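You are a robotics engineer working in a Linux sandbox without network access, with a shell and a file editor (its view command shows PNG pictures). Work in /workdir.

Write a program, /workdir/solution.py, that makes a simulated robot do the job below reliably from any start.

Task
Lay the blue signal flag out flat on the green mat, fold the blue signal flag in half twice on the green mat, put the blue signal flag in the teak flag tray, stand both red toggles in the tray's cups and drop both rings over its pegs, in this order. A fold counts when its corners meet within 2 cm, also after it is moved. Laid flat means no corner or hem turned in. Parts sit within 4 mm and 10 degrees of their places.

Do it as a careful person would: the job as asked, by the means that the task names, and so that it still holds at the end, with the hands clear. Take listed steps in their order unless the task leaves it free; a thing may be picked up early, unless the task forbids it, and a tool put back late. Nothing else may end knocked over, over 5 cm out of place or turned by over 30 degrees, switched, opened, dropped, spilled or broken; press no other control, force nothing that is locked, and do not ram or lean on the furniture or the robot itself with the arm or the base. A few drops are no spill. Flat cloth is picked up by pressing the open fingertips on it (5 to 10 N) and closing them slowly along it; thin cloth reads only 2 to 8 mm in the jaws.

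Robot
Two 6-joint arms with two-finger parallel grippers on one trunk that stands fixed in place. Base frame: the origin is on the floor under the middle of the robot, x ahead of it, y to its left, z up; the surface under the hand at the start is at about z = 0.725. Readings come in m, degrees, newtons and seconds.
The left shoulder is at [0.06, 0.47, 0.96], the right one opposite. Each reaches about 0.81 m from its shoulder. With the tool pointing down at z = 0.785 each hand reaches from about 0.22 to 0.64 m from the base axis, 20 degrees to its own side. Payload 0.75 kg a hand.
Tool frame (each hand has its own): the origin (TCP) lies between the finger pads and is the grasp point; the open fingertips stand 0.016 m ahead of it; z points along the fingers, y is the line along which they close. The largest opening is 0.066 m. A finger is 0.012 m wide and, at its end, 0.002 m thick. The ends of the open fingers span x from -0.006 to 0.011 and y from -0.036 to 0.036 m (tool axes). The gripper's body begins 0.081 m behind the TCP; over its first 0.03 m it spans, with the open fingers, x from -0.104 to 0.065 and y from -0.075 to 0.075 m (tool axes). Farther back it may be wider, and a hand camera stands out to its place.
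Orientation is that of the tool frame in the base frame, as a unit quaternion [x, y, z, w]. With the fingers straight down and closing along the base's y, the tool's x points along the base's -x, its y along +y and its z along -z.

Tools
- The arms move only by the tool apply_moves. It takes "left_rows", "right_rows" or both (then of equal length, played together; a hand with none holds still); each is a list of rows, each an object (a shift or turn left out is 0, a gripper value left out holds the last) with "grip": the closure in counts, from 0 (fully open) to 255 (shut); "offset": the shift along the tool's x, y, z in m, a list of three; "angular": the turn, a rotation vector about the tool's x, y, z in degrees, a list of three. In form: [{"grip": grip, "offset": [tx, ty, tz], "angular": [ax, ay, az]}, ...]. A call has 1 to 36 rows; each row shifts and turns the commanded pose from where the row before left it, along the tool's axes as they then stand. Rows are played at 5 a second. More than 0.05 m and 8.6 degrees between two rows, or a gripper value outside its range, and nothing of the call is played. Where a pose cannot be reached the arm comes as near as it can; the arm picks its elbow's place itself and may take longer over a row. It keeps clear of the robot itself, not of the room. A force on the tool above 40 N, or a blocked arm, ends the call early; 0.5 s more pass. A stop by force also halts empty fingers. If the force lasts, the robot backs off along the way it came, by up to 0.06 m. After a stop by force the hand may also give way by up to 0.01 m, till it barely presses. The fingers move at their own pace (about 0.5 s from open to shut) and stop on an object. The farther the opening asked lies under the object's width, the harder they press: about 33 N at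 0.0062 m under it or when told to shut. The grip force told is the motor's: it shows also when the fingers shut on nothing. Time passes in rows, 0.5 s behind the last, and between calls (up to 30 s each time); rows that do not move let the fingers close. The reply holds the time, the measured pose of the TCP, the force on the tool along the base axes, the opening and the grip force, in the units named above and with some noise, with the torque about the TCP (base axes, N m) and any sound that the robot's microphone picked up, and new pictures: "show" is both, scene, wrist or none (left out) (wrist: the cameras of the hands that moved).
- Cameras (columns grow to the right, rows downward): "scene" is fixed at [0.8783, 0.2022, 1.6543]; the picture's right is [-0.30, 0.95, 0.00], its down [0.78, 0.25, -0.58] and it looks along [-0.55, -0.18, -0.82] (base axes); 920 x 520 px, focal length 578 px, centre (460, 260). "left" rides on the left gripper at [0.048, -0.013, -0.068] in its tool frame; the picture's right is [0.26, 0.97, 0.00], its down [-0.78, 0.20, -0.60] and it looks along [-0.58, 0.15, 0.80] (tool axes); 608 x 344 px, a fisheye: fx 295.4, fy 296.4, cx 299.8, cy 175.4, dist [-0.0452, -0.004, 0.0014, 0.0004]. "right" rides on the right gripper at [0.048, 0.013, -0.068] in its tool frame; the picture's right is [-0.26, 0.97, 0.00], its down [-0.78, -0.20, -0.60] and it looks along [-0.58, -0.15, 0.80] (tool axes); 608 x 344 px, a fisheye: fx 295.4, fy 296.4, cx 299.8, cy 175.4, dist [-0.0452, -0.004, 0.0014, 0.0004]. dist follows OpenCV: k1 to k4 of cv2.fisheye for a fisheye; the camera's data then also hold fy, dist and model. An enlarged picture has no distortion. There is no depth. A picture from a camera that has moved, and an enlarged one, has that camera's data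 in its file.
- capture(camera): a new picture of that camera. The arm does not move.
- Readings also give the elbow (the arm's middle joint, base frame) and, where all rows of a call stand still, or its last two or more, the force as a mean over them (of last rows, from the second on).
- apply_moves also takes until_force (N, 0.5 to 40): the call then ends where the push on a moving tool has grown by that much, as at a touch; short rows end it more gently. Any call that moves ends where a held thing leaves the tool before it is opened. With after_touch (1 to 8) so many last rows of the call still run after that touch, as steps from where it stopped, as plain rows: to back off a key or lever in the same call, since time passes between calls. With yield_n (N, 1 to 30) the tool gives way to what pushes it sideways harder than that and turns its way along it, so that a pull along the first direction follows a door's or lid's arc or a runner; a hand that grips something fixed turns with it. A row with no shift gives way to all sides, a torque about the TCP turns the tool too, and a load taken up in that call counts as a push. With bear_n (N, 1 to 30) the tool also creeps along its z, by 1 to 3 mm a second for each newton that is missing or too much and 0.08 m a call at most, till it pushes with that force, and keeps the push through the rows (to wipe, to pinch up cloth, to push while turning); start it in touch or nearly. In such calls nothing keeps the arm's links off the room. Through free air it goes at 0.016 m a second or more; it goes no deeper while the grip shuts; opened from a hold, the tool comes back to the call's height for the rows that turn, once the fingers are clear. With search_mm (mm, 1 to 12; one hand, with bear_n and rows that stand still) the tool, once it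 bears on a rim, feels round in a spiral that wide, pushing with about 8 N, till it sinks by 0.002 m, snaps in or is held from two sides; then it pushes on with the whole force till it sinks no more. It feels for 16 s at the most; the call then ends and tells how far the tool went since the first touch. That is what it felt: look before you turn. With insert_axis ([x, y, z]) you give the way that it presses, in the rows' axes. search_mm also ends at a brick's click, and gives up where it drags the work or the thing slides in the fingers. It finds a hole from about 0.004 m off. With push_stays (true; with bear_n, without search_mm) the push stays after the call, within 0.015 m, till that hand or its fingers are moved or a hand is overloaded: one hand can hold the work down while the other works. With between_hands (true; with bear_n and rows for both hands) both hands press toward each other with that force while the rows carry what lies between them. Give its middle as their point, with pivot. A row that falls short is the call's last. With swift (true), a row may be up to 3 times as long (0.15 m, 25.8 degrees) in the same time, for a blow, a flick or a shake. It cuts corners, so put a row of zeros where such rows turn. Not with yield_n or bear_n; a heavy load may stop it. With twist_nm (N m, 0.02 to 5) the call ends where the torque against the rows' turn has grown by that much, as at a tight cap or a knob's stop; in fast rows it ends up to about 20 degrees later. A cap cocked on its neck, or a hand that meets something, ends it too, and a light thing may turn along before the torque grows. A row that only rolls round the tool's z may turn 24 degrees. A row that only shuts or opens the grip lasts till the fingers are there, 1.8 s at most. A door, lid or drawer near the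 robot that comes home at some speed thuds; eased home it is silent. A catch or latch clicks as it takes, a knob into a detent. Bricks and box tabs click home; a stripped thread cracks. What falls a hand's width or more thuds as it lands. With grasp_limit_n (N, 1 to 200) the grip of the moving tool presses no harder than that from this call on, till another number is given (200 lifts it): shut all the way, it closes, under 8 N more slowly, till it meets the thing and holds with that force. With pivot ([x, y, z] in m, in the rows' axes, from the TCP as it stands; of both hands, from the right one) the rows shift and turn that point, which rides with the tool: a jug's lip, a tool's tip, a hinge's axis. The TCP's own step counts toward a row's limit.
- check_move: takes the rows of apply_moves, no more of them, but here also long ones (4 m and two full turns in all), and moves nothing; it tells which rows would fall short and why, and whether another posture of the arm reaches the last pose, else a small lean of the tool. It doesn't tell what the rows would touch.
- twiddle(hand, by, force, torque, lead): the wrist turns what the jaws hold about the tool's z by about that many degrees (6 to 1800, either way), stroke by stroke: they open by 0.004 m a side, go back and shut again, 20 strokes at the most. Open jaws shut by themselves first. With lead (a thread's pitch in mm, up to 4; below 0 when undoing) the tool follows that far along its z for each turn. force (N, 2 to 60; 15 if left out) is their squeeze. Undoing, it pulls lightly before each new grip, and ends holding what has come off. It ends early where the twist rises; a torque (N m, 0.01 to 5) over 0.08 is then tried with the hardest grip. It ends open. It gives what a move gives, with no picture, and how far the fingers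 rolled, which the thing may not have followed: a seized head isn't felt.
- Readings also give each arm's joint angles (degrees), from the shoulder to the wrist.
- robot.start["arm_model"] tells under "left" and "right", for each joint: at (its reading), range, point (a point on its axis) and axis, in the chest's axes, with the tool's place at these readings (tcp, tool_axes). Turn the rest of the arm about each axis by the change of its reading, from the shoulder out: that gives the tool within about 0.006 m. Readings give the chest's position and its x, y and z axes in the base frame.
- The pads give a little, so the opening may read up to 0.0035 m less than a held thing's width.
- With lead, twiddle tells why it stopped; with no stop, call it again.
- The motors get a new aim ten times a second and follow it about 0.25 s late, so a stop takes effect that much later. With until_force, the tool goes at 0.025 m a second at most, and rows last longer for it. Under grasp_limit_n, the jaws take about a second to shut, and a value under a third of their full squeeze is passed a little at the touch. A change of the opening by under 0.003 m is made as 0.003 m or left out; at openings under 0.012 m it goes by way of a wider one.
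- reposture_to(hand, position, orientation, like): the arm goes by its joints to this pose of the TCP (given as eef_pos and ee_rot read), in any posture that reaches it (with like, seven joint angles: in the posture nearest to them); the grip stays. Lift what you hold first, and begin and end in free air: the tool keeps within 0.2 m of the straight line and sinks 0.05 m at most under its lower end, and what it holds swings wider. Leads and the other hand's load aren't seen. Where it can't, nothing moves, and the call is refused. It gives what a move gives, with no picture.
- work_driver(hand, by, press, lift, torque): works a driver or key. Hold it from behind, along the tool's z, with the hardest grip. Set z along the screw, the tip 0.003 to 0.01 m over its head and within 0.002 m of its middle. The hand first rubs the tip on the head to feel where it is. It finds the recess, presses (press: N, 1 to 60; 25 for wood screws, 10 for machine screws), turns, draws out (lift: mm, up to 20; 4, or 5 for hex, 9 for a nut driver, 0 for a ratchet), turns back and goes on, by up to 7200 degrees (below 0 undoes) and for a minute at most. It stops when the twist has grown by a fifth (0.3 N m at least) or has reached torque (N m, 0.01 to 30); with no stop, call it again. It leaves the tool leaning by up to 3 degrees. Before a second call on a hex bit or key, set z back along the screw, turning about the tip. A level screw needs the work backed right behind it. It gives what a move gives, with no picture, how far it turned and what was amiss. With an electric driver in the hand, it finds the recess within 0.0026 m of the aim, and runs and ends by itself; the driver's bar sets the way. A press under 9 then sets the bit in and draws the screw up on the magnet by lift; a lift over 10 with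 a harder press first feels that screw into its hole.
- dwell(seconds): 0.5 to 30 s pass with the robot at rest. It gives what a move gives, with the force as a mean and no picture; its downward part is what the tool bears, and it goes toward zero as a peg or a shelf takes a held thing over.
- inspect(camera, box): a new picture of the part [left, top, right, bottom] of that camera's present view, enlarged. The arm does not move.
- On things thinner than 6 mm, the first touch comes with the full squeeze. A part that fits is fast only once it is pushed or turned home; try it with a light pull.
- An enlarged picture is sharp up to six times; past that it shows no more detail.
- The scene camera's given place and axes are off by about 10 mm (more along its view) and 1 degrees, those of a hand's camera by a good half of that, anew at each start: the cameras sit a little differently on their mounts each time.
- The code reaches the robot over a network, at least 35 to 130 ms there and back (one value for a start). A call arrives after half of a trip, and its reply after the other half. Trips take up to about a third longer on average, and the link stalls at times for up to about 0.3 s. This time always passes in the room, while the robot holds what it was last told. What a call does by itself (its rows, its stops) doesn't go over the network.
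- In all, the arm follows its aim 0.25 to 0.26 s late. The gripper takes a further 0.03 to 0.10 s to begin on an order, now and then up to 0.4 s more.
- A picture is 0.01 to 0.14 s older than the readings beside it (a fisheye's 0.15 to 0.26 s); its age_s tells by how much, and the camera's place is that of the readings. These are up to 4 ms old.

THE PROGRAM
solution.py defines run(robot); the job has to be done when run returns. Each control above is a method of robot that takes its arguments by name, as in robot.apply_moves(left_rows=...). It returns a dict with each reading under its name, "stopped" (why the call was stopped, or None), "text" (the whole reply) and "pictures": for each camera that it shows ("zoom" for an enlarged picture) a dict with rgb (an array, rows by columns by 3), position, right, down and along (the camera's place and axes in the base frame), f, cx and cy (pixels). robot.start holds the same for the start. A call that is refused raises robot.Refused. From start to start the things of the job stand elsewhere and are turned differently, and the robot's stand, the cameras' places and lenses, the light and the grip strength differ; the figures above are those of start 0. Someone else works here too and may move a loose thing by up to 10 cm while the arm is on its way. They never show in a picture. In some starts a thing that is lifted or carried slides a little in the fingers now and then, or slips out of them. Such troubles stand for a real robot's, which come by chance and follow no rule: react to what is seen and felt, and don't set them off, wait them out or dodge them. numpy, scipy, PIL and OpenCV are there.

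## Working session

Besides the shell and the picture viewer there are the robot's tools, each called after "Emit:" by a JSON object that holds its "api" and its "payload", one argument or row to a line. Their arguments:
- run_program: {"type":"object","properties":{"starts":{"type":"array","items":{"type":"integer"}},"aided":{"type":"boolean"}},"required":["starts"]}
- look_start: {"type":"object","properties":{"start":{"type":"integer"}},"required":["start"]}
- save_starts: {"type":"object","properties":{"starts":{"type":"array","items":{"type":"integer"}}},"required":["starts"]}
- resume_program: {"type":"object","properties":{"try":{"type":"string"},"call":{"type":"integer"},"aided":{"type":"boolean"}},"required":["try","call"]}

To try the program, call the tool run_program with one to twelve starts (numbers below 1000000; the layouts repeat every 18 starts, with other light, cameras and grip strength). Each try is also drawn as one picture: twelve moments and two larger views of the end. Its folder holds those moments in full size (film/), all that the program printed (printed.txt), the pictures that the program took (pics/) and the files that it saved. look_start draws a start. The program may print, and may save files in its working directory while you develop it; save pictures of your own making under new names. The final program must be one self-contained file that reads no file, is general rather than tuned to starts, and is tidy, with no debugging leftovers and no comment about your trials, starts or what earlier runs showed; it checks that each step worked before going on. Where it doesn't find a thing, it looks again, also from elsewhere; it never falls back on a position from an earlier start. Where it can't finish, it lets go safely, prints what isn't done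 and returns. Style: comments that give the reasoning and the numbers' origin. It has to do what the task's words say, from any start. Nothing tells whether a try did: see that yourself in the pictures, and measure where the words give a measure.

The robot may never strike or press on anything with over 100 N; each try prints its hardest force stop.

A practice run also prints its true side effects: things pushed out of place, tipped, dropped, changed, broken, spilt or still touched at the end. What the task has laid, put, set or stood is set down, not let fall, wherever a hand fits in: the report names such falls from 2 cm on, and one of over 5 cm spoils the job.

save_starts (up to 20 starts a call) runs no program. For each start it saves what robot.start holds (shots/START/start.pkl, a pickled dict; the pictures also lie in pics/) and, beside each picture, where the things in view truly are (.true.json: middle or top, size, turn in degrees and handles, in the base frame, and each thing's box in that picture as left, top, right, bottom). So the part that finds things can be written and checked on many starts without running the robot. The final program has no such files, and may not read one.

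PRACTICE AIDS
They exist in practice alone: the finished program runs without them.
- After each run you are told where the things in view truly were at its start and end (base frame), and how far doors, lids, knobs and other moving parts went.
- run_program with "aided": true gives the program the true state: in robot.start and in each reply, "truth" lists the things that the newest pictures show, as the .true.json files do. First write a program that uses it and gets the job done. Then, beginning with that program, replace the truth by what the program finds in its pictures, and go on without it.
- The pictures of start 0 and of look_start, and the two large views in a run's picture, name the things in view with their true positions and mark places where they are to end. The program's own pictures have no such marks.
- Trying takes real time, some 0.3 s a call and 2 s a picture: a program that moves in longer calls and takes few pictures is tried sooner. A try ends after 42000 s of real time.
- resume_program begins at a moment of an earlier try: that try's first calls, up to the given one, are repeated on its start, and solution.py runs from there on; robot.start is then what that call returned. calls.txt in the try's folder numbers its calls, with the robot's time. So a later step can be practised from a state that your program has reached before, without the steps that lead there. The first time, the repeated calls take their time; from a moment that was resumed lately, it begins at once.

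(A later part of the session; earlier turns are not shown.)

```bash
cd /workdir; cat src/45_flag_sight.py src/60_flag.py
```

```text
# ---------------------------------------------------------------- seeing the flag

FLAG = np.array([0.300, 0.378])    # depth and width of the spread flag, measured
HOIST = 0.024                      # width of the white strip along its left hem
# The corners' order: near left, near right, far right, far left.
DIAGONALS = np.array([[-1, 1, 0], [-1, -1, 0], [1, -1, 0], [1, 1, 0]])


class Border:
    """Where the flag ends in a picture: points on the table, with outward normals.

    White is much like the grey table, so it counts as flag only on a given mat.
    """

    def __init__(self, view, middle, half, step, mat=None):
        plan = Plan(view, middle, half, TABLE + 0.001, step)
        rgb = smooth(plan.rgb)
        cloth, green = is_blue(rgb), is_green(rgb)
        if mat is not None and green.any():
            white = ~green & (rgb.min(2) > 0.95 * np.median(rgb[green, 1]))
            cloth = closed(cloth | white & mat.covers(plan.points, 0.003), 3)
        cloth = sum(blobs(opened(cloth, 1), 3e-4 / step ** 2), np.zeros(cloth.shape))
        p, n = edges(smooth(255 * cloth, 1.5), 20)
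        inside, outside = (sample(rgb, p + n * d / step) for d in (0.005, -0.005))
        # Where the black robot lies outside, it only hides the flag.
        free = is_green(outside) | (outside[:, 0] > 0.6 * inside[:, 2])
        self.points = plan.world(p[free]) * [1, 1, 0] + TABLE * UP
        self.normals = np.c_[-n[free], np.zeros(free.sum())]
        self.step = step

    def extreme(self, way):
        return self.points[np.argmax(self.points @ way)] if len(self.points) else None

    def hem(self, start, along, out, length, within):
        """The hem that runs about so from start, as (point, direction), or None."""
        s, d = (self.points - start) @ along, (self.points - start) @ out
        keep = (self.normals @ out > 0.85) & (s > 0.005) & (s < length) & (np.abs(d) < within)
        s, d = s[keep], d[keep]
        if len(s) < 5:
            return None
        # Of all slopes up to 11 degrees, take the line that has most points within 1.5 mm.
        offsets = np.sort(d - np.linspace(-0.2, 0.2, 21)[:, None] * s)
        votes = np.array([np.searchsorted(o, o + 0.003) - np.arange(len(o)) for o in offsets])
        i, j = np.unravel_index(np.argmax(votes), votes.shape)
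        on = np.abs(d - (i - 10) * 0.02 * s - offsets[i, j] - 0.0015) < 0.002
        if on.sum() * self.step < max(0.012, 0.2 * length):
            return None
        s, d = s[on], d[on]
        # A short piece tells little about the slope, which then stays as expected.
        slope = np.mean((s - s.mean()) * d) / (s.var() + 0.008 ** 2)
        return start + (d.mean() - slope * s.mean()) * out, unit(along + slope * out)


class Corner:
    """A corner of the flag, with the directions in which its side hem and cross hem leave it."""

    def __init__(self, point, along, inward):
        self.point, self.along, self.inward = at(point, TABLE), unit(along), unit(inward)

    def spot(self, along, inward, height=0.0):
        return self.point + along * self.along + inward * self.inward + height * UP

    def seen(self, view, within=0.025, lengths=(0.1, 0.1)):
        """This corner as the picture shows it, where the lines of its hems cross; or None.

        A curled tip misleads, so the lines are better than the tip itself.
        """
        strip = HOIST if self.inward[1] < 0 else 0.0
        border = Border(view, self.spot(0.04, 0.04 + strip), 0.1, 0.0007)
        start = self.spot(0, strip)
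        side = border.hem(start, self.along, -self.inward, lengths[0], within)
        cross = border.hem(start, self.inward, -self.along, lengths[1], within)
        if side is None or cross is None:
            return None
        steps = np.linalg.solve(np.c_[side[1], -cross[1]][:2], (cross[0] - side[0])[:2])
        return Corner(side[0] + steps[0] * side[1] - strip * cross[1], side[1], cross[1])

    def upper(self, view):
        """Where an upper layer's corner lies inside this one, as (along, inward), or None.

        The cut edge of a side hem shows as a hairline: pale on blue, and blue on white.
        """
        white = self.inward[1] < 0
        s, d = np.meshgrid(np.arange(-0.004, 0.06, 0.0002),
                           np.arange(-0.004, HOIST - 0.006 if white else 0.022, 0.0002))
        points = self.spot(s[..., None], d[..., None], 0.003)
        rgb = smooth(sample(view.rgb, view.pixels(points)), 0.8)
        r, g, b = channels(rgb)
        tint = (b - r) / b if white else r / b
        ground = cv2.morphologyEx(tint, cv2.MORPH_OPEN, disc(4))
        if white:
            cloth = (ground < 0.15) & ~is_green(rgb) & (g > 0.5 * np.percentile(g, 90))
        else:
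            cloth = (ground < 0.5) & (b > 0.5 * np.percentile(b, 90))
        hair = (tint - ground > 0.045) & ~grown(~closed(cloth, 3), 4)
        lines = [part & hair for part in blobs(grown(hair, 3))]
        lines = [line for line in lines if np.hypot(np.ptp(s[line]), np.ptp(d[line])) > 0.007]
        if not lines:
            return None
        line = np.any(lines, axis=0)
        end = line & (s < s[line].min() + 0.001)
        return np.array([s[end].min(), d[end].mean()])


def corners_from(points):
    """The four corners of a quadrilateral, given as points in the usual order."""
    return [Corner(points[i], points[3 - i] - points[i], points[i ^ 1] - points[i]) for i in range(4)]


def rough_flag(rig, mat):
    """The flag's corners from the scene camera, as its farthest points along the diagonals."""
    border = Border(rig.look(rig.scene), (0.48, 0.0), np.array([0.29, 0.48]), 0.002, mat)
    if len(border.points) < 100:
        return None
    return corners_from([border.extreme(way) for way in DIAGONALS])


def loose_corners(view, near, out):
    """The corner tips that stand out of the folded flag near a point, and the way they point.

    out is about the way from the flag's middle to them. Returns None if there are none.
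    """
    plan = Plan(view, near, 0.075, near[2] + 0.004, 0.0004)
    rgb = smooth(plan.rgb, 0.8)
    r, g, b = channels(rgb)
    # White cloth takes on a little of the colour of the mat or the tray under it.
    white = (b > 0.72 * r) & (r > 0.93 * g) & (g > 0.45 * np.percentile(g, 99))
    clear = view.shows(plan.points, 1)
    parts = blobs(closed((is_blue(rgb) | white | (b > 1.15 * np.maximum(r, g)) & (b > 60)) & clear, 2), 3000)
    if not parts:
        return None
    contour = max(cv2.findContours(parts[0].astype(np.uint8), cv2.RETR_EXTERNAL, cv2.CHAIN_APPROX_NONE)[0], key=len)[:, 0]
    points = plan.world(contour)
    # How far the outline turns round each point, over 4 mm to either side.
    before, after = unit(points - np.roll(points, 10, 0)), unit(np.roll(points, -10, 0) - points)
    sharpness = np.degrees(np.arctan2(-np.cross(before, after)[:, 2] + 0.05, np.sum(before * after, 1)))
    ground = (is_green(rgb) | is_wood(rgb)) & clear
    outside = plan.cells(points + 0.003 * unit(before - after))
    whole = ndimage.binary_erosion(clear, iterations=12)[contour[:, 1], contour[:, 0]]
    tips = points[(sharpness > 55) & (sharpness == ndimage.maximum_filter1d(sharpness, 13, mode="wrap"))
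                  & whole & (sample(ground.astype(float), outside) > 0.5)]
    if not len(tips):
        return None
    # Every corner is equally far from the flag's middle; what lies well behind is a ripple in a hem.
    tips = tips[tips @ out > (tips @ out).max() - 0.03]
    cloth = plan.points[parts[0]]
    cloth = cloth[np.linalg.norm(cloth - tips.mean(0), axis=1) < 0.055]
    return tips - 0.004 * UP, unit(tips.mean(0) - cloth.mean(0))
# ---------------------------------------------------------------- spreading the flag

AHEAD, LEFT = np.array([1.0, 0.0, 0.0]), np.array([0.0, 1.0, 0.0])
TUNE = dict()


def choose_place(rig, mat):
    """Where to spread the flag, as (near hem, middle line): on the mat and clear of the board."""
    things = wooden_things(rig.look(rig.scene))
    board = [part[:, 1].min() for part in things if part[:, 1].min() > mat.place[1]]
    clutter = min(board, default=mat.place[1] + MAT[1] / 2) - 0.012
    room = (MAT - FLAG) / 2 - 0.008
    # Both hands reach best near the robot's middle line.
    middle = min(np.clip(0.0, mat.place[1] - room[1], mat.place[1] + room[1]), clutter - FLAG[1] / 2)
    near = mat.place[0] - FLAG[0] / 2
    return np.array([np.clip(0.27, near - room[0], near + room[0]), max(middle, mat.place[1] - room[1])])


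def view_sides(rig, corners):
    """Each hand's picture of its side of the flag."""
    hems = {rig.left: (corners[0], corners[3]), rig.right: (corners[1], corners[2])}

    def poses(apart):
        return {arm: lookout(arm, (a.spot(0.02, 0.05) + b.spot(0, 0.05)) / 2 + apart * arm.side * LEFT,
                             0.28, -arm.side * 100) for arm, (a, b) in hems.items()}
    # Over a flag that is bunched up, the two hands would meet.
    apart = first_good(np.arange(0, 0.16, 0.01), lambda apart: hand_gap(*poses(apart).values()) > 0.03)
    return rig.peer(poses(apart), jaws={arm: JAW for arm in hems})


def shortfalls(corners):
    """How much shorter than the flag's own its left, near, right and far hems measure."""
    points = np.array([corner.point for corner in corners])
    return np.tile(FLAG, 2) - np.linalg.norm(points - np.roll(points, 1, 0), axis=1)


def survey(rig, mat, corners):
    """Look at the flag from both sides: its outermost points, or its corners if it lies flat."""
    views = view_sides(rig, corners)
    dbg('keep', rig, 'sides', *views.values())
    middle = np.mean([c.point for c in corners], axis=0)
    borders = {arm: Border(view, middle + LEFT * arm.side * 0.13, np.array([0.24, 0.16]), 0.001, mat)
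               for arm, view in views.items()}
    sides = [rig.left, rig.right, rig.right, rig.left]
    tips = [borders[arm].extreme(way) for arm, way in zip(sides, DIAGONALS)]
    if any(tip is None for tip in tips):
        return None, False
    outer = corners_from(tips)
    # Off the mat the white strip is not told from the table, hence the wide search.
    exact = [corner.seen(views[arm], 0.04, (0.14, 0.08)) for corner, arm in zip(outer, sides)]
    dbg('corners', rig, 'outer', outer)
    dbg('corners', rig, 'exact', exact)
    # A corner that is turned in would leave a gap; one that only curls up moves 12 mm at most.
    whole = all(corner is None or np.linalg.norm(tip - corner.point) < 0.016 or not mat.covers(corner.point, 0.006)
                for tip, corner in zip(tips, exact))
    best = corners_from([tip if corner is None else corner.point for tip, corner in zip(tips, exact)])
    if whole and np.all(np.abs(shortfalls(best)) < [0.012, 0.02, 0.012, 0.02]):
        return best, True
    return outer, False


def spread(rig, corners, place, station):
    """Press on both side hems and draw them to where they belong.

    The station counts from the near corners, or back from the far ones if it is negative.
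    """
    force, goals, ends = 6.0, {}, {}
    pair = corners[:2] if station > 0 else corners[:1:-1]
    # On the left the finger has to stay on the white strip, clear of the pleats.
    for arm, corner, inset in zip(rig.arms, pair, (0.012, 0.02)):
        corner.inward = -arm.side * np.sign(station) * np.cross(UP, corner.along)
        goals[arm] = tips_at(corner.spot(abs(station), inset), attitude(bearing(corner.inward), 15))
    rig.travel(lifted(goals, 0.05), 0.05)
    press(rig, goals, force, {arm: JAW for arm in goals}, 0.008)
    for arm, corner in zip(rig.arms, pair):
        inset = (tips_of(arm.pose) - corner.point) @ corner.inward
        # The hands run on by about 6 mm. Taut cloth would rise in a ridge between them.
        y = place[1] + arm.side * (FLAG[1] / 2 - 0.0095 - inset)
        ends[arm] = tips_at([place[0] + 0.004 + station % FLAG[0], y, TABLE], attitude(-arm.side * 90, 15))
    drag(rig, ends, force)
    let_up(rig, rig.arms)
    return corners_from([at(place + [FLAG[0] / 2, 0] + way[:2] * FLAG / 2, TABLE) for way in DIAGONALS])


def lay_flat(rig, mat, place):
    """Bring the flag to lie flat at the place, and return its corners."""
    corners = None
    for attempt in range(7):
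        flat = False
        if corners:
            corners, flat = survey(rig, mat, corners)
        if not corners:
            rig.travel({arm: resting_place(arm) for arm in rig.arms})
            corners = rough_flag(rig, mat)
            if corners:
                corners, flat = survey(rig, mat, corners)
        dbg('state', rig, f'flat={flat}', [])
        if not corners:
            continue
        middle = np.mean([corner.point for corner in corners], axis=0)[:2]
        if flat and np.abs(middle - place - [FLAG[0] / 2, 0]).max() < 0.02:
            return corners
        left, near, right, far = shortfalls(corners)
        if min(near, far) > 0.04 or flat:
            station = 0.135
        elif max(left, right) > 0.012:
            # A ruck across the flag comes out when the hem that lies farther off its place is drawn there.
            station = -0.05 if middle[0] < place[0] + FLAG[0] / 2 else 0.05
        else:
            station = 0.07 if near > far else -0.07
        dbg('log', 'station', station, mm(shortfalls(corners)))
        corners = spread(rig, corners, place, station)
    raise Trouble("the flag does not lie flat")
```

```bash
cd /workdir; cat src/65_fold.py dev/g2.py
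```

```text
# ---------------------------------------------------------------- folding the flag

# Both folds are made alike: the middle line is pinched up, the two halves hang down
# side by side, and a quick swing lays them down trailing behind the hand. So the
# corners meet by symmetry, and no fingertip has to part one thin layer from another.

FOLD_LINE = 0.33       # where the first fold is laid down: the hands stay clear of the platform


def swing(rig, rows):
    """Play one pose a row, fast enough for the hanging cloth to trail as it lands."""
    rig.run({arm: arm.line(poses, [1] * len(poses)) for arm, poses in rows.items()}, swift=True, free=False)


def release(rig, poses):
    """Lower the fold to these poses, open a little and draw the fingers off it along their length."""
    rig.move(poses, 0.06)
    rig.hold(list(poses), 2, jaws={arm: 0.015 for arm in poses})
    rig.move({arm: shifted(T, -0.045 * T[:3, 2]) for arm, T in poses.items()}, 0.08)


def first_fold(rig, corners, place):
    """Double the flat flag, far hem on near hem. Tells whether the hands kept their hold."""
    arms, opening, force, goals = rig.arms, 0.044, 9.0, {}
    # The second fold turns the right side over, which pushes its upper layer 15 mm
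    # forward; so the pinch there is made farther on.
    for arm, near, far, bias in zip(arms, corners, corners[::-1], TUNE['bias']):
        along = unit(far.point - near.point)
        inward = -arm.side * np.cross(UP, along)
        goals[arm] = tips_at((near.point + far.point) / 2 + 0.016 * inward + bias * along,
                             attitude(bearing(inward), 5))
    rig.travel(lifted(goals, 0.04), 0.05, jaws={arm: opening for arm in arms})
    press(rig, goals, force, {arm: opening for arm in arms}, 0.006)
    dbg('aim', rig, goals)
    pinch(rig, goals, force, opening)
    dbg('pinched', rig)
    taken = {arm: arm.pose for arm in arms}
    span = min(np.linalg.norm(tips_of(taken[rig.left]) - tips_of(taken[rig.right])) + 0.003, FLAG[1] - 0.034)
    hang = (FLAG[0] - opening) / 2
    start = FOLD_LINE + 0.13 + hang

    def hands(x, height, tilt):
        return {arm: tips_at([x, place[1] + arm.side * span / 2, TABLE + height],
                             tilted(attitude(-arm.side * 90, 5), -AHEAD, tilt)) for arm in arms}

    def by_arm(steps):
        return {arm: [step[arm] for step in steps] for arm in arms}

    rig.run({arm: [arm.joints] for arm in arms}, push={arm: -UP for arm in arms})
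    if has_cloth(arms):
        x = np.mean([tips_of(T)[0] for T in taken.values()])
        rig.move(by_arm([lifted(taken, 0.03), hands(x, hang + 0.03, 0), hands(start, hang + 0.03, 25)]), 0.12, rest=3)
    if not has_cloth(arms):
        release(rig, lifted(taken, 0.012))
        return False
    swing(rig, by_arm([hands(start - way / 1000, height / 1000, tilt) for way, height, tilt in TUNE['swing1']]))
    release(rig, hands(FOLD_LINE, 0.006, -22))
    return True


def view_layers(rig, corners):
    """The doubled flag's two open corners from close by, and where the upper ones lie inside them."""
    views = rig.peer({arm: tips_at(c.spot(0.015, 0.0, 0.062), attitude(bearing(c.inward), 12))
                      for arm, c in corners.items()}, 0.05, jaws={arm: JAW for arm in corners})
    seen, gaps = {}, {}
    for arm, corner in corners.items():
        seen[arm] = corner = corner.seen(views[arm], lengths=(0.08, 0.07))
        dbg('keep', rig, 'layers', views[arm])
        if corner is None:
            return None, None
        zoom = rig.close_up(arm, views[arm], [corner.spot(s, d) for s in (-0.01, 0.06) for d in (-0.01, 0.03)])
        dbg('keep', rig, 'layersz', zoom)
        gaps[arm] = corner.upper(zoom)
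        dbg('upper', rig, arm, corner, gaps[arm])
    return seen, gaps


def second_fold(rig, mat, left, right):
    """Double the flag again, given the points of its open corners. Returns where the fold lies, or None."""
    arm, other = (rig.right, rig.left) if mat.place[1] < 0.02 else (rig.left, rig.right)
    opening, force, yaw = 0.065, 10.0, bearing(left - right) - 90
    # The half that lands below comes out longer and a little askew, which the pinch makes up for.
    spot = (left + right) / 2 - 0.06 * heading(yaw) + TUNE['ybias'] * LEFT
    yaw += TUNE['delta']
    lean = first_good(range(0, 30, 2), lambda lean: all(
        arm.stretch(tips_at(spot + [0, -way, 0.05], attitude(yaw, lean))) < REACH - 0.005 for way in (0, 0.03)))
    aim = goal = tips_at(spot, attitude(yaw, lean))
    rig.travel({other: resting_place(other), arm: shifted(goal, UP * 0.05)}, 0.07, jaws={arm: opening})
    for attempt in range(3):
        press(rig, {arm: aim}, force, {arm: opening}, 0.012)
        # A miss across the flag counts twice at its corners.
        miss = (tips_of(arm.pose) - spot) * [1, 1, 0]
        dbg('aim2', rig, arm, goal)
        if abs(miss[1]) < 0.002 or attempt == 2:
            break
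        aim = shifted(aim, -0.6 * miss)
        let_up(rig, [arm])
    gather(rig, arm, goal, force, opening)
    taken, end = arm.pose, mat.place[1] - 0.105 if arm is rig.left else -0.14

    def hand(xy, height, yaw, tilt, lean=0.0):
        def pose(give):
            return tips_at(at(xy, TABLE + height), tilted(attitude(yaw, lean), -LEFT, tilt - arm.side * give))
        return pose(first_good(range(0, 50, 2), lambda give: arm.stretch(pose(give)) < REACH - 0.01))

    x = min(mat.place[0] - 0.02, 0.40)
    rows = [hand([x, end + 0.275 - way / 1000], height / 1000, 0, tilt) for way, height, tilt in TUNE['swing2']]
    rig.run({arm: [arm.joints]}, push={arm: -UP})
    if has_cloth([arm]):
        rig.move({arm: [hand(tips_of(taken), height, yaw, 0, share * lean)
                        for height, share in ((0.02, 1), (0.09, 1), (0.15, 0.5), (0.2, 0))]}, 0.08, rest=2)
        dbg('shape', rig, 'hang')
    if has_cloth([arm]):
        rig.move({arm: [shifted(rows[0], UP * 0.01), rows[0]]}, 0.09, rest=4)
    if not has_cloth([arm]):
        release(rig, {arm: shifted(arm.pose, UP * 0.01)})
        return None
    swing(rig, {arm: rows[1:]})
    release(rig, {arm: hand([x, end], 0.008, 0, -22)})
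    dbg('shape', rig, 'FOLD2')
    return np.array([x - 0.01, end + 0.07, TABLE])


def fold_flag(rig, mat, keeper):
    """Lay the flag flat and fold it twice; returns where the folded flag lies."""
    retire(rig, rig.arms)
    place = choose_place(rig, mat)
    for _ in range(4):
        keeper.find()
        keeper.make_room(0.32, place[1] - FLAG[1] / 2 - 0.012)
        if first_fold(rig, lay_flat(rig, mat, place), place):
            break
    else:
        raise Trouble("the flag slips from the fingers")
    dbg('pairs', rig, 'FOLD1')
    # The roll of the fold takes up some cloth, so the open hems lie 117 mm beyond the fingers.
    outline = corners_from([at([FOLD_LINE + 0.049, place[1]] + way[:2] * [0.068, FLAG[1] / 2], TABLE)
                            for way in DIAGONALS])
    for _ in range(6):
        ends, gaps = view_layers(rig, {rig.left: outline[3], rig.right: outline[2]})
        if ends and abs(np.linalg.norm(ends[rig.left].point - ends[rig.right].point) - FLAG[1]) < 0.012:
            middle = second_fold(rig, mat, *(ends[arm].point for arm in rig.arms))
            if middle is not None:
                return middle
        # A ruck is drawn out as it was from the flat flag; both layers go with the fingertips.
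        rucked, _ = survey(rig, mat, outline)
        if rucked:
            spread(rig, rucked, [FOLD_LINE - 0.019, place[1]], 0.08)
    raise Trouble("the second fold does not come about")


# ---------------------------------------------------------------- putting the flag into the tray

def folded_flag(rig, middle):
    """The points that the folded flag covers, as the right hand sees them about here."""
    arm = rig.right
    for turned in (0, 50):
        view = rig.peer({arm: lookout(arm, middle, 0.28, turned, -5), rig.left: resting_place(rig.left)},
                        jaws={arm: JAW})[arm]
        dbg('keep', rig, 'bundle', view)
        plan = Plan(view, middle, 0.24, TABLE + 0.012, 0.002)
        parts = blobs(closed(opened(is_blue(smooth(plan.rgb)), 1) & view.shows(plan.points), 3), 1500)
        if parts:
            return plan.points[parts[0]]
    raise Trouble("the folded flag is not to be found")


def scoop(rig, edge, yaw):
    """Take all layers at the second fold: one fingertip holds them down, the other slides under."""
    arm, opening, force, across = rig.right, 0.056, 6.0, heading(yaw + 90)
    spot = edge + across * (opening / 2 - 0.012)
    lean = first_good(range(0, 40, 2), lambda lean: arm.stretch(
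        tips_at(spot + UP * 0.05 + across * opening / 2, attitude(yaw, lean))) < REACH - 0.005)
    goal = dipped(tips_at(spot, attitude(yaw, lean)), -across, 0.0007, opening)
    rig.travel({arm: shifted(goal, UP * 0.06)}, 0.07, jaws={arm: opening})
    press(rig, {arm: goal}, force, {arm: opening}, 0.025)
    stroke(rig, {arm: goal}, force, {arm: [[opening]]})
    rig.move({arm: tips_at(tips_of(arm.pose) + across * (opening - 0.005) / 2, goal[:3, :3])}, 0.016,
             push={arm: -force * UP}, jaws={arm: 0}, rest=2)
    rig.run({arm: [arm.joints]}, push={arm: -UP})
    dbg('shape', rig, 'scooped')
    return has_cloth([arm])


def stow_flag(rig, keeper, middle):
    """Draw the folded flag by its fold over the tray's left wall, till all of it lies inside."""
    arm = rig.right
    for _ in range(5):
        tray = keeper.find()
        cloth = folded_flag(rig, middle)
        middle = at(cloth.mean(0), TABLE)
        inside = np.abs(apply(inverse(tray.pose), cloth) - Tray.INSIDE)[:, :2] < Tray.HALF_INSIDE + 0.003
        (x, y), size, angle = cv2.minAreaRect(cloth[:, :2].astype(np.float32))
        yaw = wrapped(angle, 90)
        dbg('log', 'bundle', mm([x, y]), mm(size), round(yaw), 'inside', inside.all(1).mean().round(3))
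        dbg('shape', rig, 'seen')
        if inside.all(1).mean() > 0.99:
            return
        own = (cloth - [x, y, 0]) @ turn(UP * np.radians(yaw))
        edge = at([x, y], TABLE) + heading(yaw + 90) * own[np.abs(own[:, 0]) < 0.015, 1].min()
        if np.all(np.abs(apply(inverse(tray.pose), edge) - Tray.INSIDE)[:2] < Tray.HALF_INSIDE):
            edge[2] += Tray.FLOOR
        if scoop(rig, edge, yaw):
            # Left of the tray's middle, height, and how far the hand leans the way it goes.
            steps = [(0.16, 0.07, 20), (0.06, 0.055, 20), (-0.07, 0.035, 5), (-0.07, 0.016, 0)]
            now = apply(inverse(tray.pose), tips_of(arm.pose))[1]
            path = [tips_at(tray.world([Tray.INSIDE[0], min(left, now), height]),
                            tilted(attitude(tray.yaw), -tray.pose[:3, 1], tilt)) for left, height, tilt in steps]
            rig.move({arm: [shifted(arm.pose, UP * 0.03)] + path}, 0.1)
            dbg('shape', rig, 'in')
            middle = at(tips_of(arm.pose), TABLE) + 0.08 * tray.pose[:3, 1]
        rig.hold([arm], 2, jaws={arm: 0.024})
    raise Trouble("the flag does not go into the tray")
S1={'fast':[(115,112,22),(196,52,16),(222,25,9),(228,14,6)]}
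S2={'fast':[(0,185,30),(115,130,20),(205,58,4),(240,22,-8),(275,8,-22)]}
LIFT=[(0,20),(0,60),(0.05,110),(0.2,155),(0.45,185),(0.72,198),(0.92,198),(1,190)]

def second_fold(rig, mat, left, right):
    arm, other = (rig.right, rig.left) if mat.place[1] < 0.02 else (rig.left, rig.right)
    opening, force, yaw = 0.065, 10.0, bearing(left - right) - 90
    spot = (left + right) / 2 - TUNE['back'] * heading(yaw) + TUNE['ybias'] * LEFT
    lean = first_good(range(0, 30, 2), lambda lean: arm.stretch(tips_at(spot + [0, 0, 0.05], attitude(yaw, lean))) < REACH - 0.005)
    aim = goal = tips_at(spot, attitude(yaw, lean))
    rig.travel({other: resting_place(other), arm: shifted(goal, UP * 0.05)}, 0.07, jaws={arm: opening})
    for attempt in range(3):
        press(rig, {arm: aim}, force, {arm: opening}, 0.012)
        miss = (tips_of(arm.pose) - spot) * [1, 1, 0]
        C = true_corners(rig); log('   off', mm(miss[:2]), 'lower', mm(tips_of(arm.pose)[1] - C[:2, 1].mean()), 'upper', mm(tips_of(arm.pose)[1] - C[2:, 1].mean()))
        if abs(miss[1]) < 0.002 or attempt == 2:
            break
        aim = shifted(aim, -0.6 * miss)
        let_up(rig, [arm])
    pinch(rig, {arm: goal}, force, opening)
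    taken, end = arm.pose, -0.05 if arm is rig.left else -0.15
    log('   lean', lean); shape(rig, 'pinched')

    def hand(xy, height, yaw, tilt, lean=0.0):
        def pose(give):
            return tips_at(at(xy, TABLE + height), tilted(attitude(yaw, lean), -LEFT, tilt - arm.side * give))
        return pose(first_good(range(0, 50, 2), lambda give: arm.stretch(pose(give)) < REACH - 0.01))

    x = mat.place[0] - 0.05; sw = TUNE['swing2']; p0 = tips_of(taken)[:2]; p1 = np.array([x, end + sw[-1][0] / 1000])
    rows = [hand(p0 + s * (p1 - p0), h / 1000, yaw * (1 - s), s * sw[0][2], lean * (1 - s)) for s, h in LIFT]
    rows += [hand([x, end + (sw[-1][0] - way) / 1000], height / 1000, 0, tilt) for way, height, tilt in sw[:1] * TUNE['rest'] + sw[1:]]
    rig.run({arm: [arm.joints]}, push={arm: -UP}, **TUNE['limit'])
    log('   grip', arm.width, rig.reply[arm.name + '_grasp_force'])
    if not has_cloth([arm]):
        release(rig, {arm: shifted(arm.pose, UP * 0.01)})
        return None
    swing(rig, {arm: rows[:-1]}); log('   swung', arm.width, rig.reply[arm.name + '_grasp_force'], rig.reply['stopped'])
    rig.move({arm: rows[-1]}, 0.06, grasp_limit_n=200)
    rig.hold([arm], 2, jaws={arm: 0.015})
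    rig.move({arm: shifted(rows[-1], -0.045 * rows[-1][:3, 2])}, 0.08)
    dbg('shape', rig, 'FOLD2'); DEV['K'] = np.array([x + TUNE['back'], end + 0.152, TABLE]); DEV['arm'] = arm
    return np.array([x - 0.01, end + 0.07, TABLE])

def over(arm, point, yaw, least=10):
    lean = first_good(range(least, 36, 2), lambda lean: arm.stretch(tips_at(point, attitude(yaw, lean))) < REACH - 0.005)
    return attitude(yaw, lean)

def view_tips(rig, arm, tag, u, K):
    other = rig.left if arm is rig.right else rig.right
    p = K + UP * 0.06 + arm.side * u * -0.005
    v = rig.peer({arm: tips_at(p, over(arm, p, bearing(-arm.side * u), 12)), other: resting_place(other)}, 0.06, jaws={arm: JAW})[arm]
    dbg('keep', rig, tag, v, rig.close_up(arm, v, [K + [x, y, 0] for x in (-0.06, 0.06) for y in (-0.06, 0.06)]))

def squeeze(rig, arm, u, pull, z=0.0, force=9.0):
    C3 = fresh(rig); C = C3 * [1, 1, 0] + (TABLE + z) * UP; t = np.cross(UP, u)
    log('   rad', mm((C - C.mean(0)) @ u), 'tan', mm((C - C.mean(0)) @ t))
    pairs_ = [(np.linalg.norm(C[i] - C[j]), i, j) for i in range(4) for j in range(i) if abs((C[i] - C[j]) @ t) > 1.0 * abs((C[i] - C[j]) @ u)]
    if not pairs_ or max(pairs_)[0] < 0.010: log('   nothing to squeeze'); return False
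    d, i, j = max(pairs_); e = unit(C[i] - C[j]); e *= np.sign(e @ t)
    opening = min(JAW, d + 0.006); out = np.cross(e, UP)
    mid = (C[i] + C[j]) / 2 - 0.009 * u
    R = over(arm, mid + u * pull + UP * 0.03, bearing(-arm.side * out)); goal = tips_at(at(mid - 0.0085 * R[:, 0], TABLE + z), R)
    log('   squeeze', i, j, mm(d), 'out', round(bearing(out)), 'pull', pull, 'lean', round(np.degrees(np.arccos(-R[2, 2]))))
    low = resting(goal)
    rig.move({arm: shifted(low, UP * 0.04 - u * 0.014)}, 0.15, jaws={arm: opening})
    rig.move({arm: shifted(low, UP * 0.02 - u * 0.014)}, 0.07)
    rig.move({arm: shifted(low, UP * 0.009 - u * 0.007)}, 0.04)
    rig.move({arm: shifted(low, UP * 0.0005)}, 0.03, free=False)
    bear(rig, [arm], force); aim(rig, {arm: goal})
    stroke(rig, {arm: goal}, force, {arm: [[opening]]}); dbg('wrist', rig, 'down', arm); shape(rig, 'down')
    start = tips_of(arm.pose); n = 3 if opening > 0.03 else 2
    for s in np.arange(1, n + 1) / n:
        width = opening + s * (0.003 - opening)
        tips = at(start + u * pull * s, tips_of(arm.pose)[2])
        if rig.move({arm: tips_at(tips, R)}, 0.03, push={arm: force * (0.4 * u - UP)}, jaws={arm: width})['stopped']:
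            arm.push = np.zeros(3); bear(rig, [arm], force)
        stroke(rig, {arm: goal}, force, {arm: [[width]]})
    shape(rig, 'shut')
    rig.run({arm: [arm.joints] * 2}, push={arm: -UP}, jaws={arm: 0.012})
    rig.move({arm: [shifted(arm.pose, UP * h) for h in (0.004, 0.008, 0.035)]}, 0.1)
    return True

@guarded
def run(robot):
    rig,mat=begin(robot); keeper=TrayKeeper(rig); k=ORDER.index(START)
    rest=[0,3][k%2]; limit=[{},{'grasp_limit_n':12}][k//2%2]; back=[0.045,0.055,0.065][k//4]; log('mode',rest,limit,back)
    TUNE.update(bias=(0.003,0.003),swing1=S1['fast'],swing2=S2['fast'],ybias=0.001,back=back,rest=rest,limit=limit)
    middle=fold_flag(rig,mat,keeper)
    u=heading(56); arm=DEV['arm']; K=DEV['K']
    for n in range(3):
        view_tips(rig,arm,'tips',u,K)
        if np.ptp(fresh(rig),axis=0).max()>0.09: return
        if not squeeze(rig,arm,u,0.02): break
        shape(rig,f'SQ{n}'); K=at(fresh(rig).mean(0),TABLE)
    else: view_tips(rig,arm,'tips',u,K)
    stow_flag(rig,keeper,middle); log('STOWED',rig.reply['t'])
    view_tips(rig,rig.right,'traytips',heading(56+keeper.tray.yaw),at(fresh(rig).mean(0),TABLE+0.006))
```

```bash
cd /workdir; cat src/50_tray.py src/46_tray_sight.py dev/devtools.py
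```

```text
# ---------------------------------------------------------------- moving the tray

def resting_place(arm):
    """Out of the other hand's way and out of the scene camera's view of the mat."""
    return tips_at([0.29, arm.side * 0.36, TABLE + 0.16], attitude(0, 0))


def retire(rig, arms):
    away = {arm: resting_place(arm) for arm in arms
            if np.linalg.norm((arm.pose - resting_place(arm))[:3, 3]) > 0.02}
    if away:
        rig.travel(away)


def lookout(arm, target, distance, yaw, lean=0.0):
    """The pose from which the hand camera sees the target just clear of the fingertips."""
    sight = unit([-0.30, arm.side * 0.12, 0.95])
    for tilt in range(0, 40, 3):
        R = tilted(attitude(yaw, lean), -heading(arm.outward(target)), tilt)
        T = frame(R, target - R @ (sight * distance + [0.048, -arm.side * 0.013, -0.068]))
        if arm.stretch(T) < REACH - 0.02:
            break
    return T


class TrayKeeper:
    """Knows where the tray is, slides it aside for the work and brings it back afterwards."""

    def __init__(self, rig):
        self.rig, self.tray = rig, None
        self.moved = np.zeros(3)       # by the robot; what others do to it is theirs to answer for

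    def find(self, closely=True):
        """Look for the tray afresh, and refine what the scene camera shows by the right hand's."""
        rig, arm = self.rig, self.rig.right
        scene = rig.look(rig.scene)
        tray = rough_tray(scene) or self.tray
        if tray is None or closely:
            places = [(0.4, -0.33), (0.4, -0.45)] if tray is None else [tray.world([-0.03, 0, 0])] * 2
            for place, yaw in zip(places, (0, 60)):
                view = rig.peer({arm: lookout(arm, at(place, TABLE), 0.3, yaw, -5)}, jaws={arm: JAW})[arm]
                dbg('keep', rig, 'tray', view)
                guess = tray or rough_tray(view)
                found = guess and (guess.seen([scene, view]) or guess.seen([view]))
                if found:
                    break
            else:
                raise Trouble("the tray is not to be found")
            tray = found
        self.tray = tray
        dbg('tray', rig, tray)
        return tray

    def slide(self, change):
        """Take the tray by its right wall and change its place (x, y, turn) by so much."""
        rig, arm = self.rig, self.rig.right
        for _ in range(3):
            before = self.tray
            grasps = [tips_at(tray.world([0.02, -0.122, 0.016]), attitude(tray.yaw))
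                      for tray in (before, Tray(before.place + change))]
            rig.travel({arm: shifted(grasps[0], UP * 0.03)}, jaws={arm: 0.03})
            rig.move({arm: grasps[0]}, 0.06)
            rig.hold([arm], 3, jaws={arm: 0})
            dbg('arm', rig, 'wall', arm)
            # The wall is 6 mm thick.
            if arm.width > 0.002:
                rig.move({arm: grasps[1]}, 0.07)
            dbg('arm', rig, 'slid', arm)
            rig.hold([arm], 2, jaws={arm: 0.024})
            self.tray = Tray(before.place + change)
            done = self.find().place - before.place
            self.moved, change = self.moved + done, change - done
            if np.linalg.norm(change[:2]) < 0.018 and abs(change[2]) < np.radians(12):
                return
        raise Trouble("the tray does not slide as it should")

    def make_room(self, near, right):
        """Clear the flag's place, given by its near and right hems, and the way to the pegs."""
        corners = self.tray.world(Tray.BODY)
        rim = np.linspace(corners[:, None], corners[None], 12).reshape(-1, 3)
        # Beside the near corners the tilted right hand needs 75 mm, elsewhere 30 mm do.
        gaps = np.where(rim[:, 0] < near + 0.13, 0.075, 0.03)
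        aside = min(0.0, np.min(right - gaps - rim[:, 1]))
        # Over a peg the hand camera has to stay 25 mm clear of the robot's platform.
        sockets = self.tray.world(np.vstack([Tray.CUPS, Tray.PEGS]))
        ahead = max(0.0, PLATFORM[0] + 0.088 - sockets[:, 0].min())
        if np.hypot(ahead, aside) > 0.008:
            self.slide(np.array([ahead, aside - 0.005 * (aside < 0), 0.0]))

    def put_back(self):
        if np.linalg.norm(self.moved[:2]) > 0.025 or abs(self.moved[2]) > np.radians(15):
            self.find()
            self.slide(-self.moved)
# ---------------------------------------------------------------- seeing rigid things

class Outline:
    """The rim of a mask in a picture, as points where its rays meet the table."""

    def __init__(self, view, mask, is_ground, depth=0.0):
        """Only those rims count behind which the mask goes on for the given depth."""
        p, n = edges(smooth(255 * mask, 1.2), 25)
        size = np.array(mask.shape[::-1])
        keep = np.all((p > 5) & (p < size - 6), axis=1) & is_ground(sample(smooth(view.rgb), p - 4 * n))
        points = view.on_level(p, TABLE)
        if depth:
            along = unit(view.on_level(p + n[:, ::-1] * [-1, 1], TABLE) - points)
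            keep &= sample(mask * 1.0, view.pixels(points + depth * np.cross(UP, along))) > 0.5
        self.points = points[keep][::2, :2]
        self.eye = view.eye

    def misses(self, body):
        """How far each point lies outside the shadow that a convex body casts from the camera."""
        shadow = self.eye + (body - self.eye) * ((TABLE - self.eye[2]) / (body[:, 2:] - self.eye[2]))
        hull = shadow[cv2.convexHull(shadow[:, :2].astype(np.float32), returnPoints=False)[:, 0], :2]
        normals = unit((np.roll(hull, -1, 0) - hull)[:, ::-1] * [1, -1])
        return (self.points @ normals.T - np.sum(hull * normals, 1)).max(1)


def fit_body(outlines, body, guess, scales):
    """The numbers for which body(numbers) fits the outlines, and the share of points that agree."""
    def misses(x):
        return np.concatenate([o.misses(body(x)) for o in outlines])
    x = np.array(guess, float)
    if len(misses(x)) < 15:
        return x, 0.0
    for scale in scales:
        x = least_squares(misses, x, loss="cauchy", f_scale=scale, x_scale="jac", max_nfev=25).x
    return x, np.mean(np.abs(misses(x)) < 2 * scales[-1])


def box_corners(low, high):
    return np.array(list(itertools.product(*zip(low, high))), float)


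class Tray:
    """The tray's place: middle x, y and turn. Its axes are ahead (away from its ledge) and left.

    All its measures were taken from close pictures.
    """
    BODY = np.vstack([box_corners([-0.0925, -0.125, 0], [0.1425, 0.125, 0.032]),
                      box_corners([-0.1425, -0.123, 0], [-0.0925, 0.123, 0.006])])
    FLOOR = 0.006                  # the top of its floor and of its ledge
    SEATS = 0.010                  # the height at which toggles and rings rest
    INSIDE = np.array([0.025, 0.0, FLOOR])
    HALF_INSIDE = np.array([0.1115, 0.119])
    CUPS = np.array([[-0.1155, 0.033, 0.023], [-0.1155, 0.093, 0.023]])
    PEGS = np.array([[-0.1155, -0.093, 0.033], [-0.1155, -0.033, 0.033]])

    def __init__(self, place):
        self.place = np.array(place, float)
        self.pose = frame(turn(UP * self.place[2]), at(self.place, TABLE))
        self.yaw = np.degrees(self.place[2])

    def world(self, points):
        return apply(self.pose, points)

    def seen(self, views):
        """The tray as these pictures show it near this place, or None."""
        def is_ground(rgb):
            return ~is_wood(rgb) & (is_green(rgb) | (rgb.min(-1) > 70))
        outlines = []
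        for view in views:
            wood = opened(closed(is_wood(smooth(view.rgb)), 2), 2)
            # The table has a wooden rim too, but that is narrower than 35 mm.
            outline = Outline(view, wood, is_ground, 0.035)
            outline.points = outline.points[np.abs(outline.misses(self.world(self.BODY))) < 0.11]
            outlines.append(outline)
        place, share = fit_body(outlines, lambda x: Tray(x).world(self.BODY), self.place,
                                (0.03, 0.008, 0.002))
        return Tray(place) if share > 0.45 else None


def wooden_things(view):
    """The plan points of each wooden thing on the table, the largest first."""
    plan = Plan(view, (0.47, 0.0), np.array([0.28, 0.6]), TABLE + 0.01, 0.003)
    wood = opened(closed(is_wood(smooth(plan.rgb)), 2), 6)
    return [plan.points[part] for part in blobs(wood, 600)]


def rough_tray(view):
    things = wooden_things(view)
    # The tray covers 0.07 m2, four times as much as the board.
    if not things or len(things[0]) * 0.003 ** 2 < 0.027:
        return None
    middle, _, angle = cv2.minAreaRect(things[0][:, :2].astype(np.float32))
    return Tray([*middle, np.radians(wrapped(angle, 90))]).seen([view])
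import pickle, os, time, traceback
np.set_printoptions(suppress=True,linewidth=200,precision=4)
_f=open("log.txt","w")
def log(*a):
    _f.write(" ".join(str(i) for i in a)+"\n"); _f.flush()
def thing(r,name): return [t for t in r.get('truth',[]) if t['name']==name]
def logflag(rig,tag=''):
    f=thing(rig.reply,'blue signal flag')
    if f: f=f[0]; log('   flag',tag,f['own_corners'],'open',f['lies_open'],'top',f['top_z'])
    return f
def logarm(rig,tag,goals=None):
    for a in goals or rig.arms:
        log(f"{tag:9s}{a.name[0]} t{rig.reply['t']:.1f} tip",tips_of(a.pose).round(4),'err',((tips_of(a.pose)-tips_of(goals[a]))*1000).round(1) if goals else '','F',a.force,'w',a.width,rig.reply[a.name+'_grasp_force'],rig.reply['stopped'] or '')
def save_cal(rig,mat,name='cal.pkl'):
    pickle.dump(dict(bal=[c.balance for c in [rig.scene]+rig.arms],fingers=[a.fingers for a in rig.arms],mat=mat.place,scene=rig.scene.mount,arms={a.name:(a.offsets,a.mount,a.command,a.grip) for a in rig.arms}),open(name,'wb'))
def load_cal(rig,name,cmd=False):
    d=pickle.load(open(name,'rb')); rig.scene.mount=d['scene']
    for c,b in zip([rig.scene]+rig.arms,d['bal']): c.balance=b
    for a,f in zip(rig.arms,d['fingers']): a.fingers=f
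    for a in rig.arms:
        a.offsets,a.mount=d['arms'][a.name][:2]
        if cmd: a.command,a.grip=d['arms'][a.name][2:]
    return Mat(*d['mat'])

_n=[0]
def snap(rig,tag,c=(0.42,0.02),half=0.26,z=TABLE):
    P=rig.scene_view.pixels(np.array([[c[0]+a*half*0.8,c[1]+b*half,z] for a in(-1,1) for b in(-1,1)]))
    v=rig.look(rig.scene,np.r_[np.maximum(P.min(0),0),np.minimum(P.max(0),[919,519])])
    keep(v,tag); return v
def keep(v,tag):
    _n[0]+=1; cv2.imwrite(f's{_n[0]:02d}_{tag}.jpg',np.clip(v.rgb[...,::-1],0,255).astype(np.uint8))
START=int(os.getcwd().split('start')[-1].split('_')[0])
VIEWS=[]; DEV=dict(off=np.zeros(2))
def pack(v): return dict(rgb=np.clip(v.rgb,0,255).astype(np.uint8),focal=v.focal,centre=v.centre,dist=v.dist,pose=v.pose,who=v.owner.name,tool=getattr(v.owner,'pose',None),width=getattr(v.owner,'width',None))
def mm(x): return (np.asarray(x)*1000).round().astype(int).tolist()
def truth(rig,name='blue signal flag'):
    if rig.reply.get('truth'): DEV['truth']=rig.reply['truth']
    return [t for t in DEV.get('truth',[]) if t['name']==name]
def true_corners(rig):
    f=truth(rig); return np.array(f[0]['own_corners'])+np.r_[DEV['off'],0] if f else None
def dbg(kind,*a):
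    if kind=='log': return log('  ',*a)
    if kind=='reach':
        e=np.linalg.norm(tips_of(a[0].chain(a[2])[0])-tips_of(a[1]))
        if e>0.002: log('   UNREACHED',a[0].name,mm(e),mm(tips_of(a[1])),np.degrees(a[2]).round())
        return
    rig=a[0]; t=f"t{rig.reply['t']:.0f}"
    if kind=='state':
        C=true_corners(rig); s=''
        if C is not None:
            f=truth(rig)[0]; D=np.linalg.norm(C[:,None]-C,axis=2)*1000
            s=f"C {mm(C-UP*TABLE)} d03 {D[0,3]:.0f} d12 {D[1,2]:.0f} MAX {D.max():.0f} open {f['lies_open']} top {f['top_z']}".replace(', ',',')
        log(f"S {a[1]:8s}",t,*[f"{x.name[0]}{mm(tips_of(x.pose)-UP*TABLE)}w{x.width*1000:.1f}".replace(', ',',') for x in a[2]],s,(rig.reply['stopped'] or '')[:50])
    elif kind=='stroke': log('     stroke',*[f"{x.name[0]} {np.degrees(np.arcsin(x.pose[2,1])-a[2][x]):.2f} z{(tips_of(x.pose)[2]-TABLE)*1000:.1f} F{x.force[2]:.0f} w{x.width*1000:.1f} |" for x in a[1]],(rig.reply['stopped'] or '')[:50])
    elif kind=='keep':
        truth(rig)
        for v in a[2:]: keep(v,a[1]+v.owner.name[0]); VIEWS.append((a[1],pack(v),DEV.get('truth'),DEV['off']))
    elif kind=='zoom': dbg('keep',rig,a[1],rig.look(a[2],(120,0,480,220)))
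    elif kind=='wrist': dbg('keep',rig,a[1],rig.look(a[2]))
    elif kind=='corners':
        C=true_corners(rig)
        log('   V',a[1],*[None if c is None else mm((c.point-(0 if C is None else C[i]))[:2]) for i,c in enumerate(a[2])])
    elif kind=='upper':
        C=true_corners(rig); arm,c,g=a[1:]; i=0 if c.inward[1]<0 else 1
        log('   V upper',arm.name[0],None if g is None else mm(g),'' if C is None else f"true {mm([(C[3-i]-c.point)@c.along,(C[3-i]-c.point)@c.inward])} corner err {mm((c.point-C[i])[:2])}")
    elif kind=='tray':
        T=truth(rig,'teak flag tray'); log('   V tray',t,mm(a[1].place[:2]),round(a[1].yaw,1),'' if not T else f"err {mm(a[1].place[:2]-T[0]['centre'][:2]-DEV['off'])} {a[1].yaw-T[0]['yaw']-90:.1f}")
    elif kind=='arm': x=a[2]; log(f"   A {a[1]:8s}",t,x.name[0],((tips_of(x.pose)-UP*TABLE)*1000).round(1),f"w{x.width*1000:.1f}",'F',x.force,(rig.reply['stopped'] or '')[:60],*a[3:])
    elif kind=='goal': x=a[2]; log(f"   G {a[1]:8s}",t,x.name[0],'off',((tips_of(x.pose)-tips_of(a[3]))*1000).round(1),'rot',round(np.degrees(np.linalg.norm(rotvec(x.pose[:3,:3].T@a[3][:3,:3]))),1),'F',x.force,(rig.reply['stopped'] or '')[:60])
    elif kind=='part':
        dbg('keep',rig,a[1],a[3]); p=a[2]; T=truth(rig,'flag toggle')+truth(rig,'halyard ring'); s=''
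        if p and T:
            q=min(T,key=lambda q:np.linalg.norm(q['centre']-p.centre)); s=f"err {((p.centre-q['centre']-np.r_[DEV['off'],0])*1000).round(1)} {q['name'][-6:]} tilt {q['tilt']}"
        log('   P',a[1],t,*([p.NAME,mm(p.centre-TABLE*UP),f'tilt {p.tilt:.0f}'] if p else ['NONE']),s)
    elif kind in globals(): globals()[kind](*a)
def begin(robot):
    """fresh start or resumed try"""
    path=f'/workdir/dev/cal/{START}.pkl'
    if robot.start['t']>1:
        s0=pickle.load(open('/workdir/shots/0/start.pkl','rb'))
        for k in ('arm_model','chest axes','chest position'): robot.start.setdefault(k,s0[k])
    rig=Rig(robot)
    if os.path.exists(path) and (robot.start['t']>1 or DEV.get('cached',True)):
        mat=load_cal(rig,path)
        for x in rig.arms: x.grip=255*(1-x.width/JAW)
    else:
        mat=calibrate(rig); save_cal(rig,mat)
    import json
    T=json.load(open(f'/workdir/shots/{START%18}/pics/000_scene.true.json'))['things']
    DEV['off']=mat.place[:2]-[t for t in T if t['name']=='green mat'][0]['top'][:2]
    return rig,mat
def guarded(f):
    def run(robot):
        try: f(robot)
        except Trouble as e: log('TROUBLE',e); print('TROUBLE',e)
        except Exception: log(traceback.format_exc()); print('CRASH')
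        finally: pickle.dump(VIEWS,open('views.pkl','wb'))
    return run
def fresh(rig):
    if not rig.reply.get('truth'):
        r=rig.robot.capture(camera='scene')
        if r.get('truth'): DEV['truth']=r['truth']
    return true_corners(rig)
def aim(rig,goals): log('   aim',*[f"{a.name[0]}{((tips_of(a.pose)-tips_of(T))*1000).round(1)}" for a,T in goals.items()])
def pinched(rig):
    C=fresh(rig)
    if C is not None: log('PINCH',*[f"{a.name[0]} w{a.width*1000:.1f} d {mm([tips_of(a.pose)[0]-C[i,0], C[3-i,0]-tips_of(a.pose)[0]])}" for i,a in enumerate(rig.arms)])
def aim2(rig,arm,T):
    C=true_corners(rig); log('   aim2',arm.name[0],((tips_of(arm.pose)-tips_of(T))*1000).round(1),round(wrapped(bearing(arm.pose[:3,1])-bearing(T[:3,1])),1),*([] if C is None else ['vs truth y',mm(tips_of(arm.pose)[1]-C[:,1].mean()),'yaw',round(wrapped(bearing(arm.pose[:3,1])-bearing(C[0]+C[3]-C[1]-C[2])),1)]))
def pairs(rig, tag):
    C=fresh(rig)
    if C is None: return
    f = truth(rig)[0]
    log(f"P {tag:7s} t{rig.reply['t']:.0f} L short/in/z", mm([C[0,0]-C[3,0], C[0,1]-C[3,1]]), mm(C[[0,3],2]-TABLE), 'R', mm([C[1,0]-C[2,0], C[2,1]-C[1,1]]), mm(C[[1,2],2]-TABLE), 'at', mm(C[0,:2]), mm(C[1,:2]), f['lies_open'], f['top_z'])
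def shape(rig, tag):
    C=fresh(rig)
    if C is None: return
    f = truth(rig)[0]; D = np.linalg.norm(C[:, None] - C, axis=2) * 1000; H=np.linalg.norm((C[:, None] - C)[...,:2], axis=2) * 1000; m = C.mean(0) * [1, 1, 0] + TABLE * UP
    log(f"Q {tag:7s} t{rig.reply['t']:.0f} MAX {D.max():.0f} H {H.max():.0f} at {mm(m[:2])} {mm(C - m)} top {f['top_z']}".replace(', ', ','), *[f"w{a.width*1000:.1f}" for a in rig.arms], (rig.reply['stopped'] or '')[:60])
ORDER=[216,217,218,219,220,221,222,223,224,228,230,232]
```

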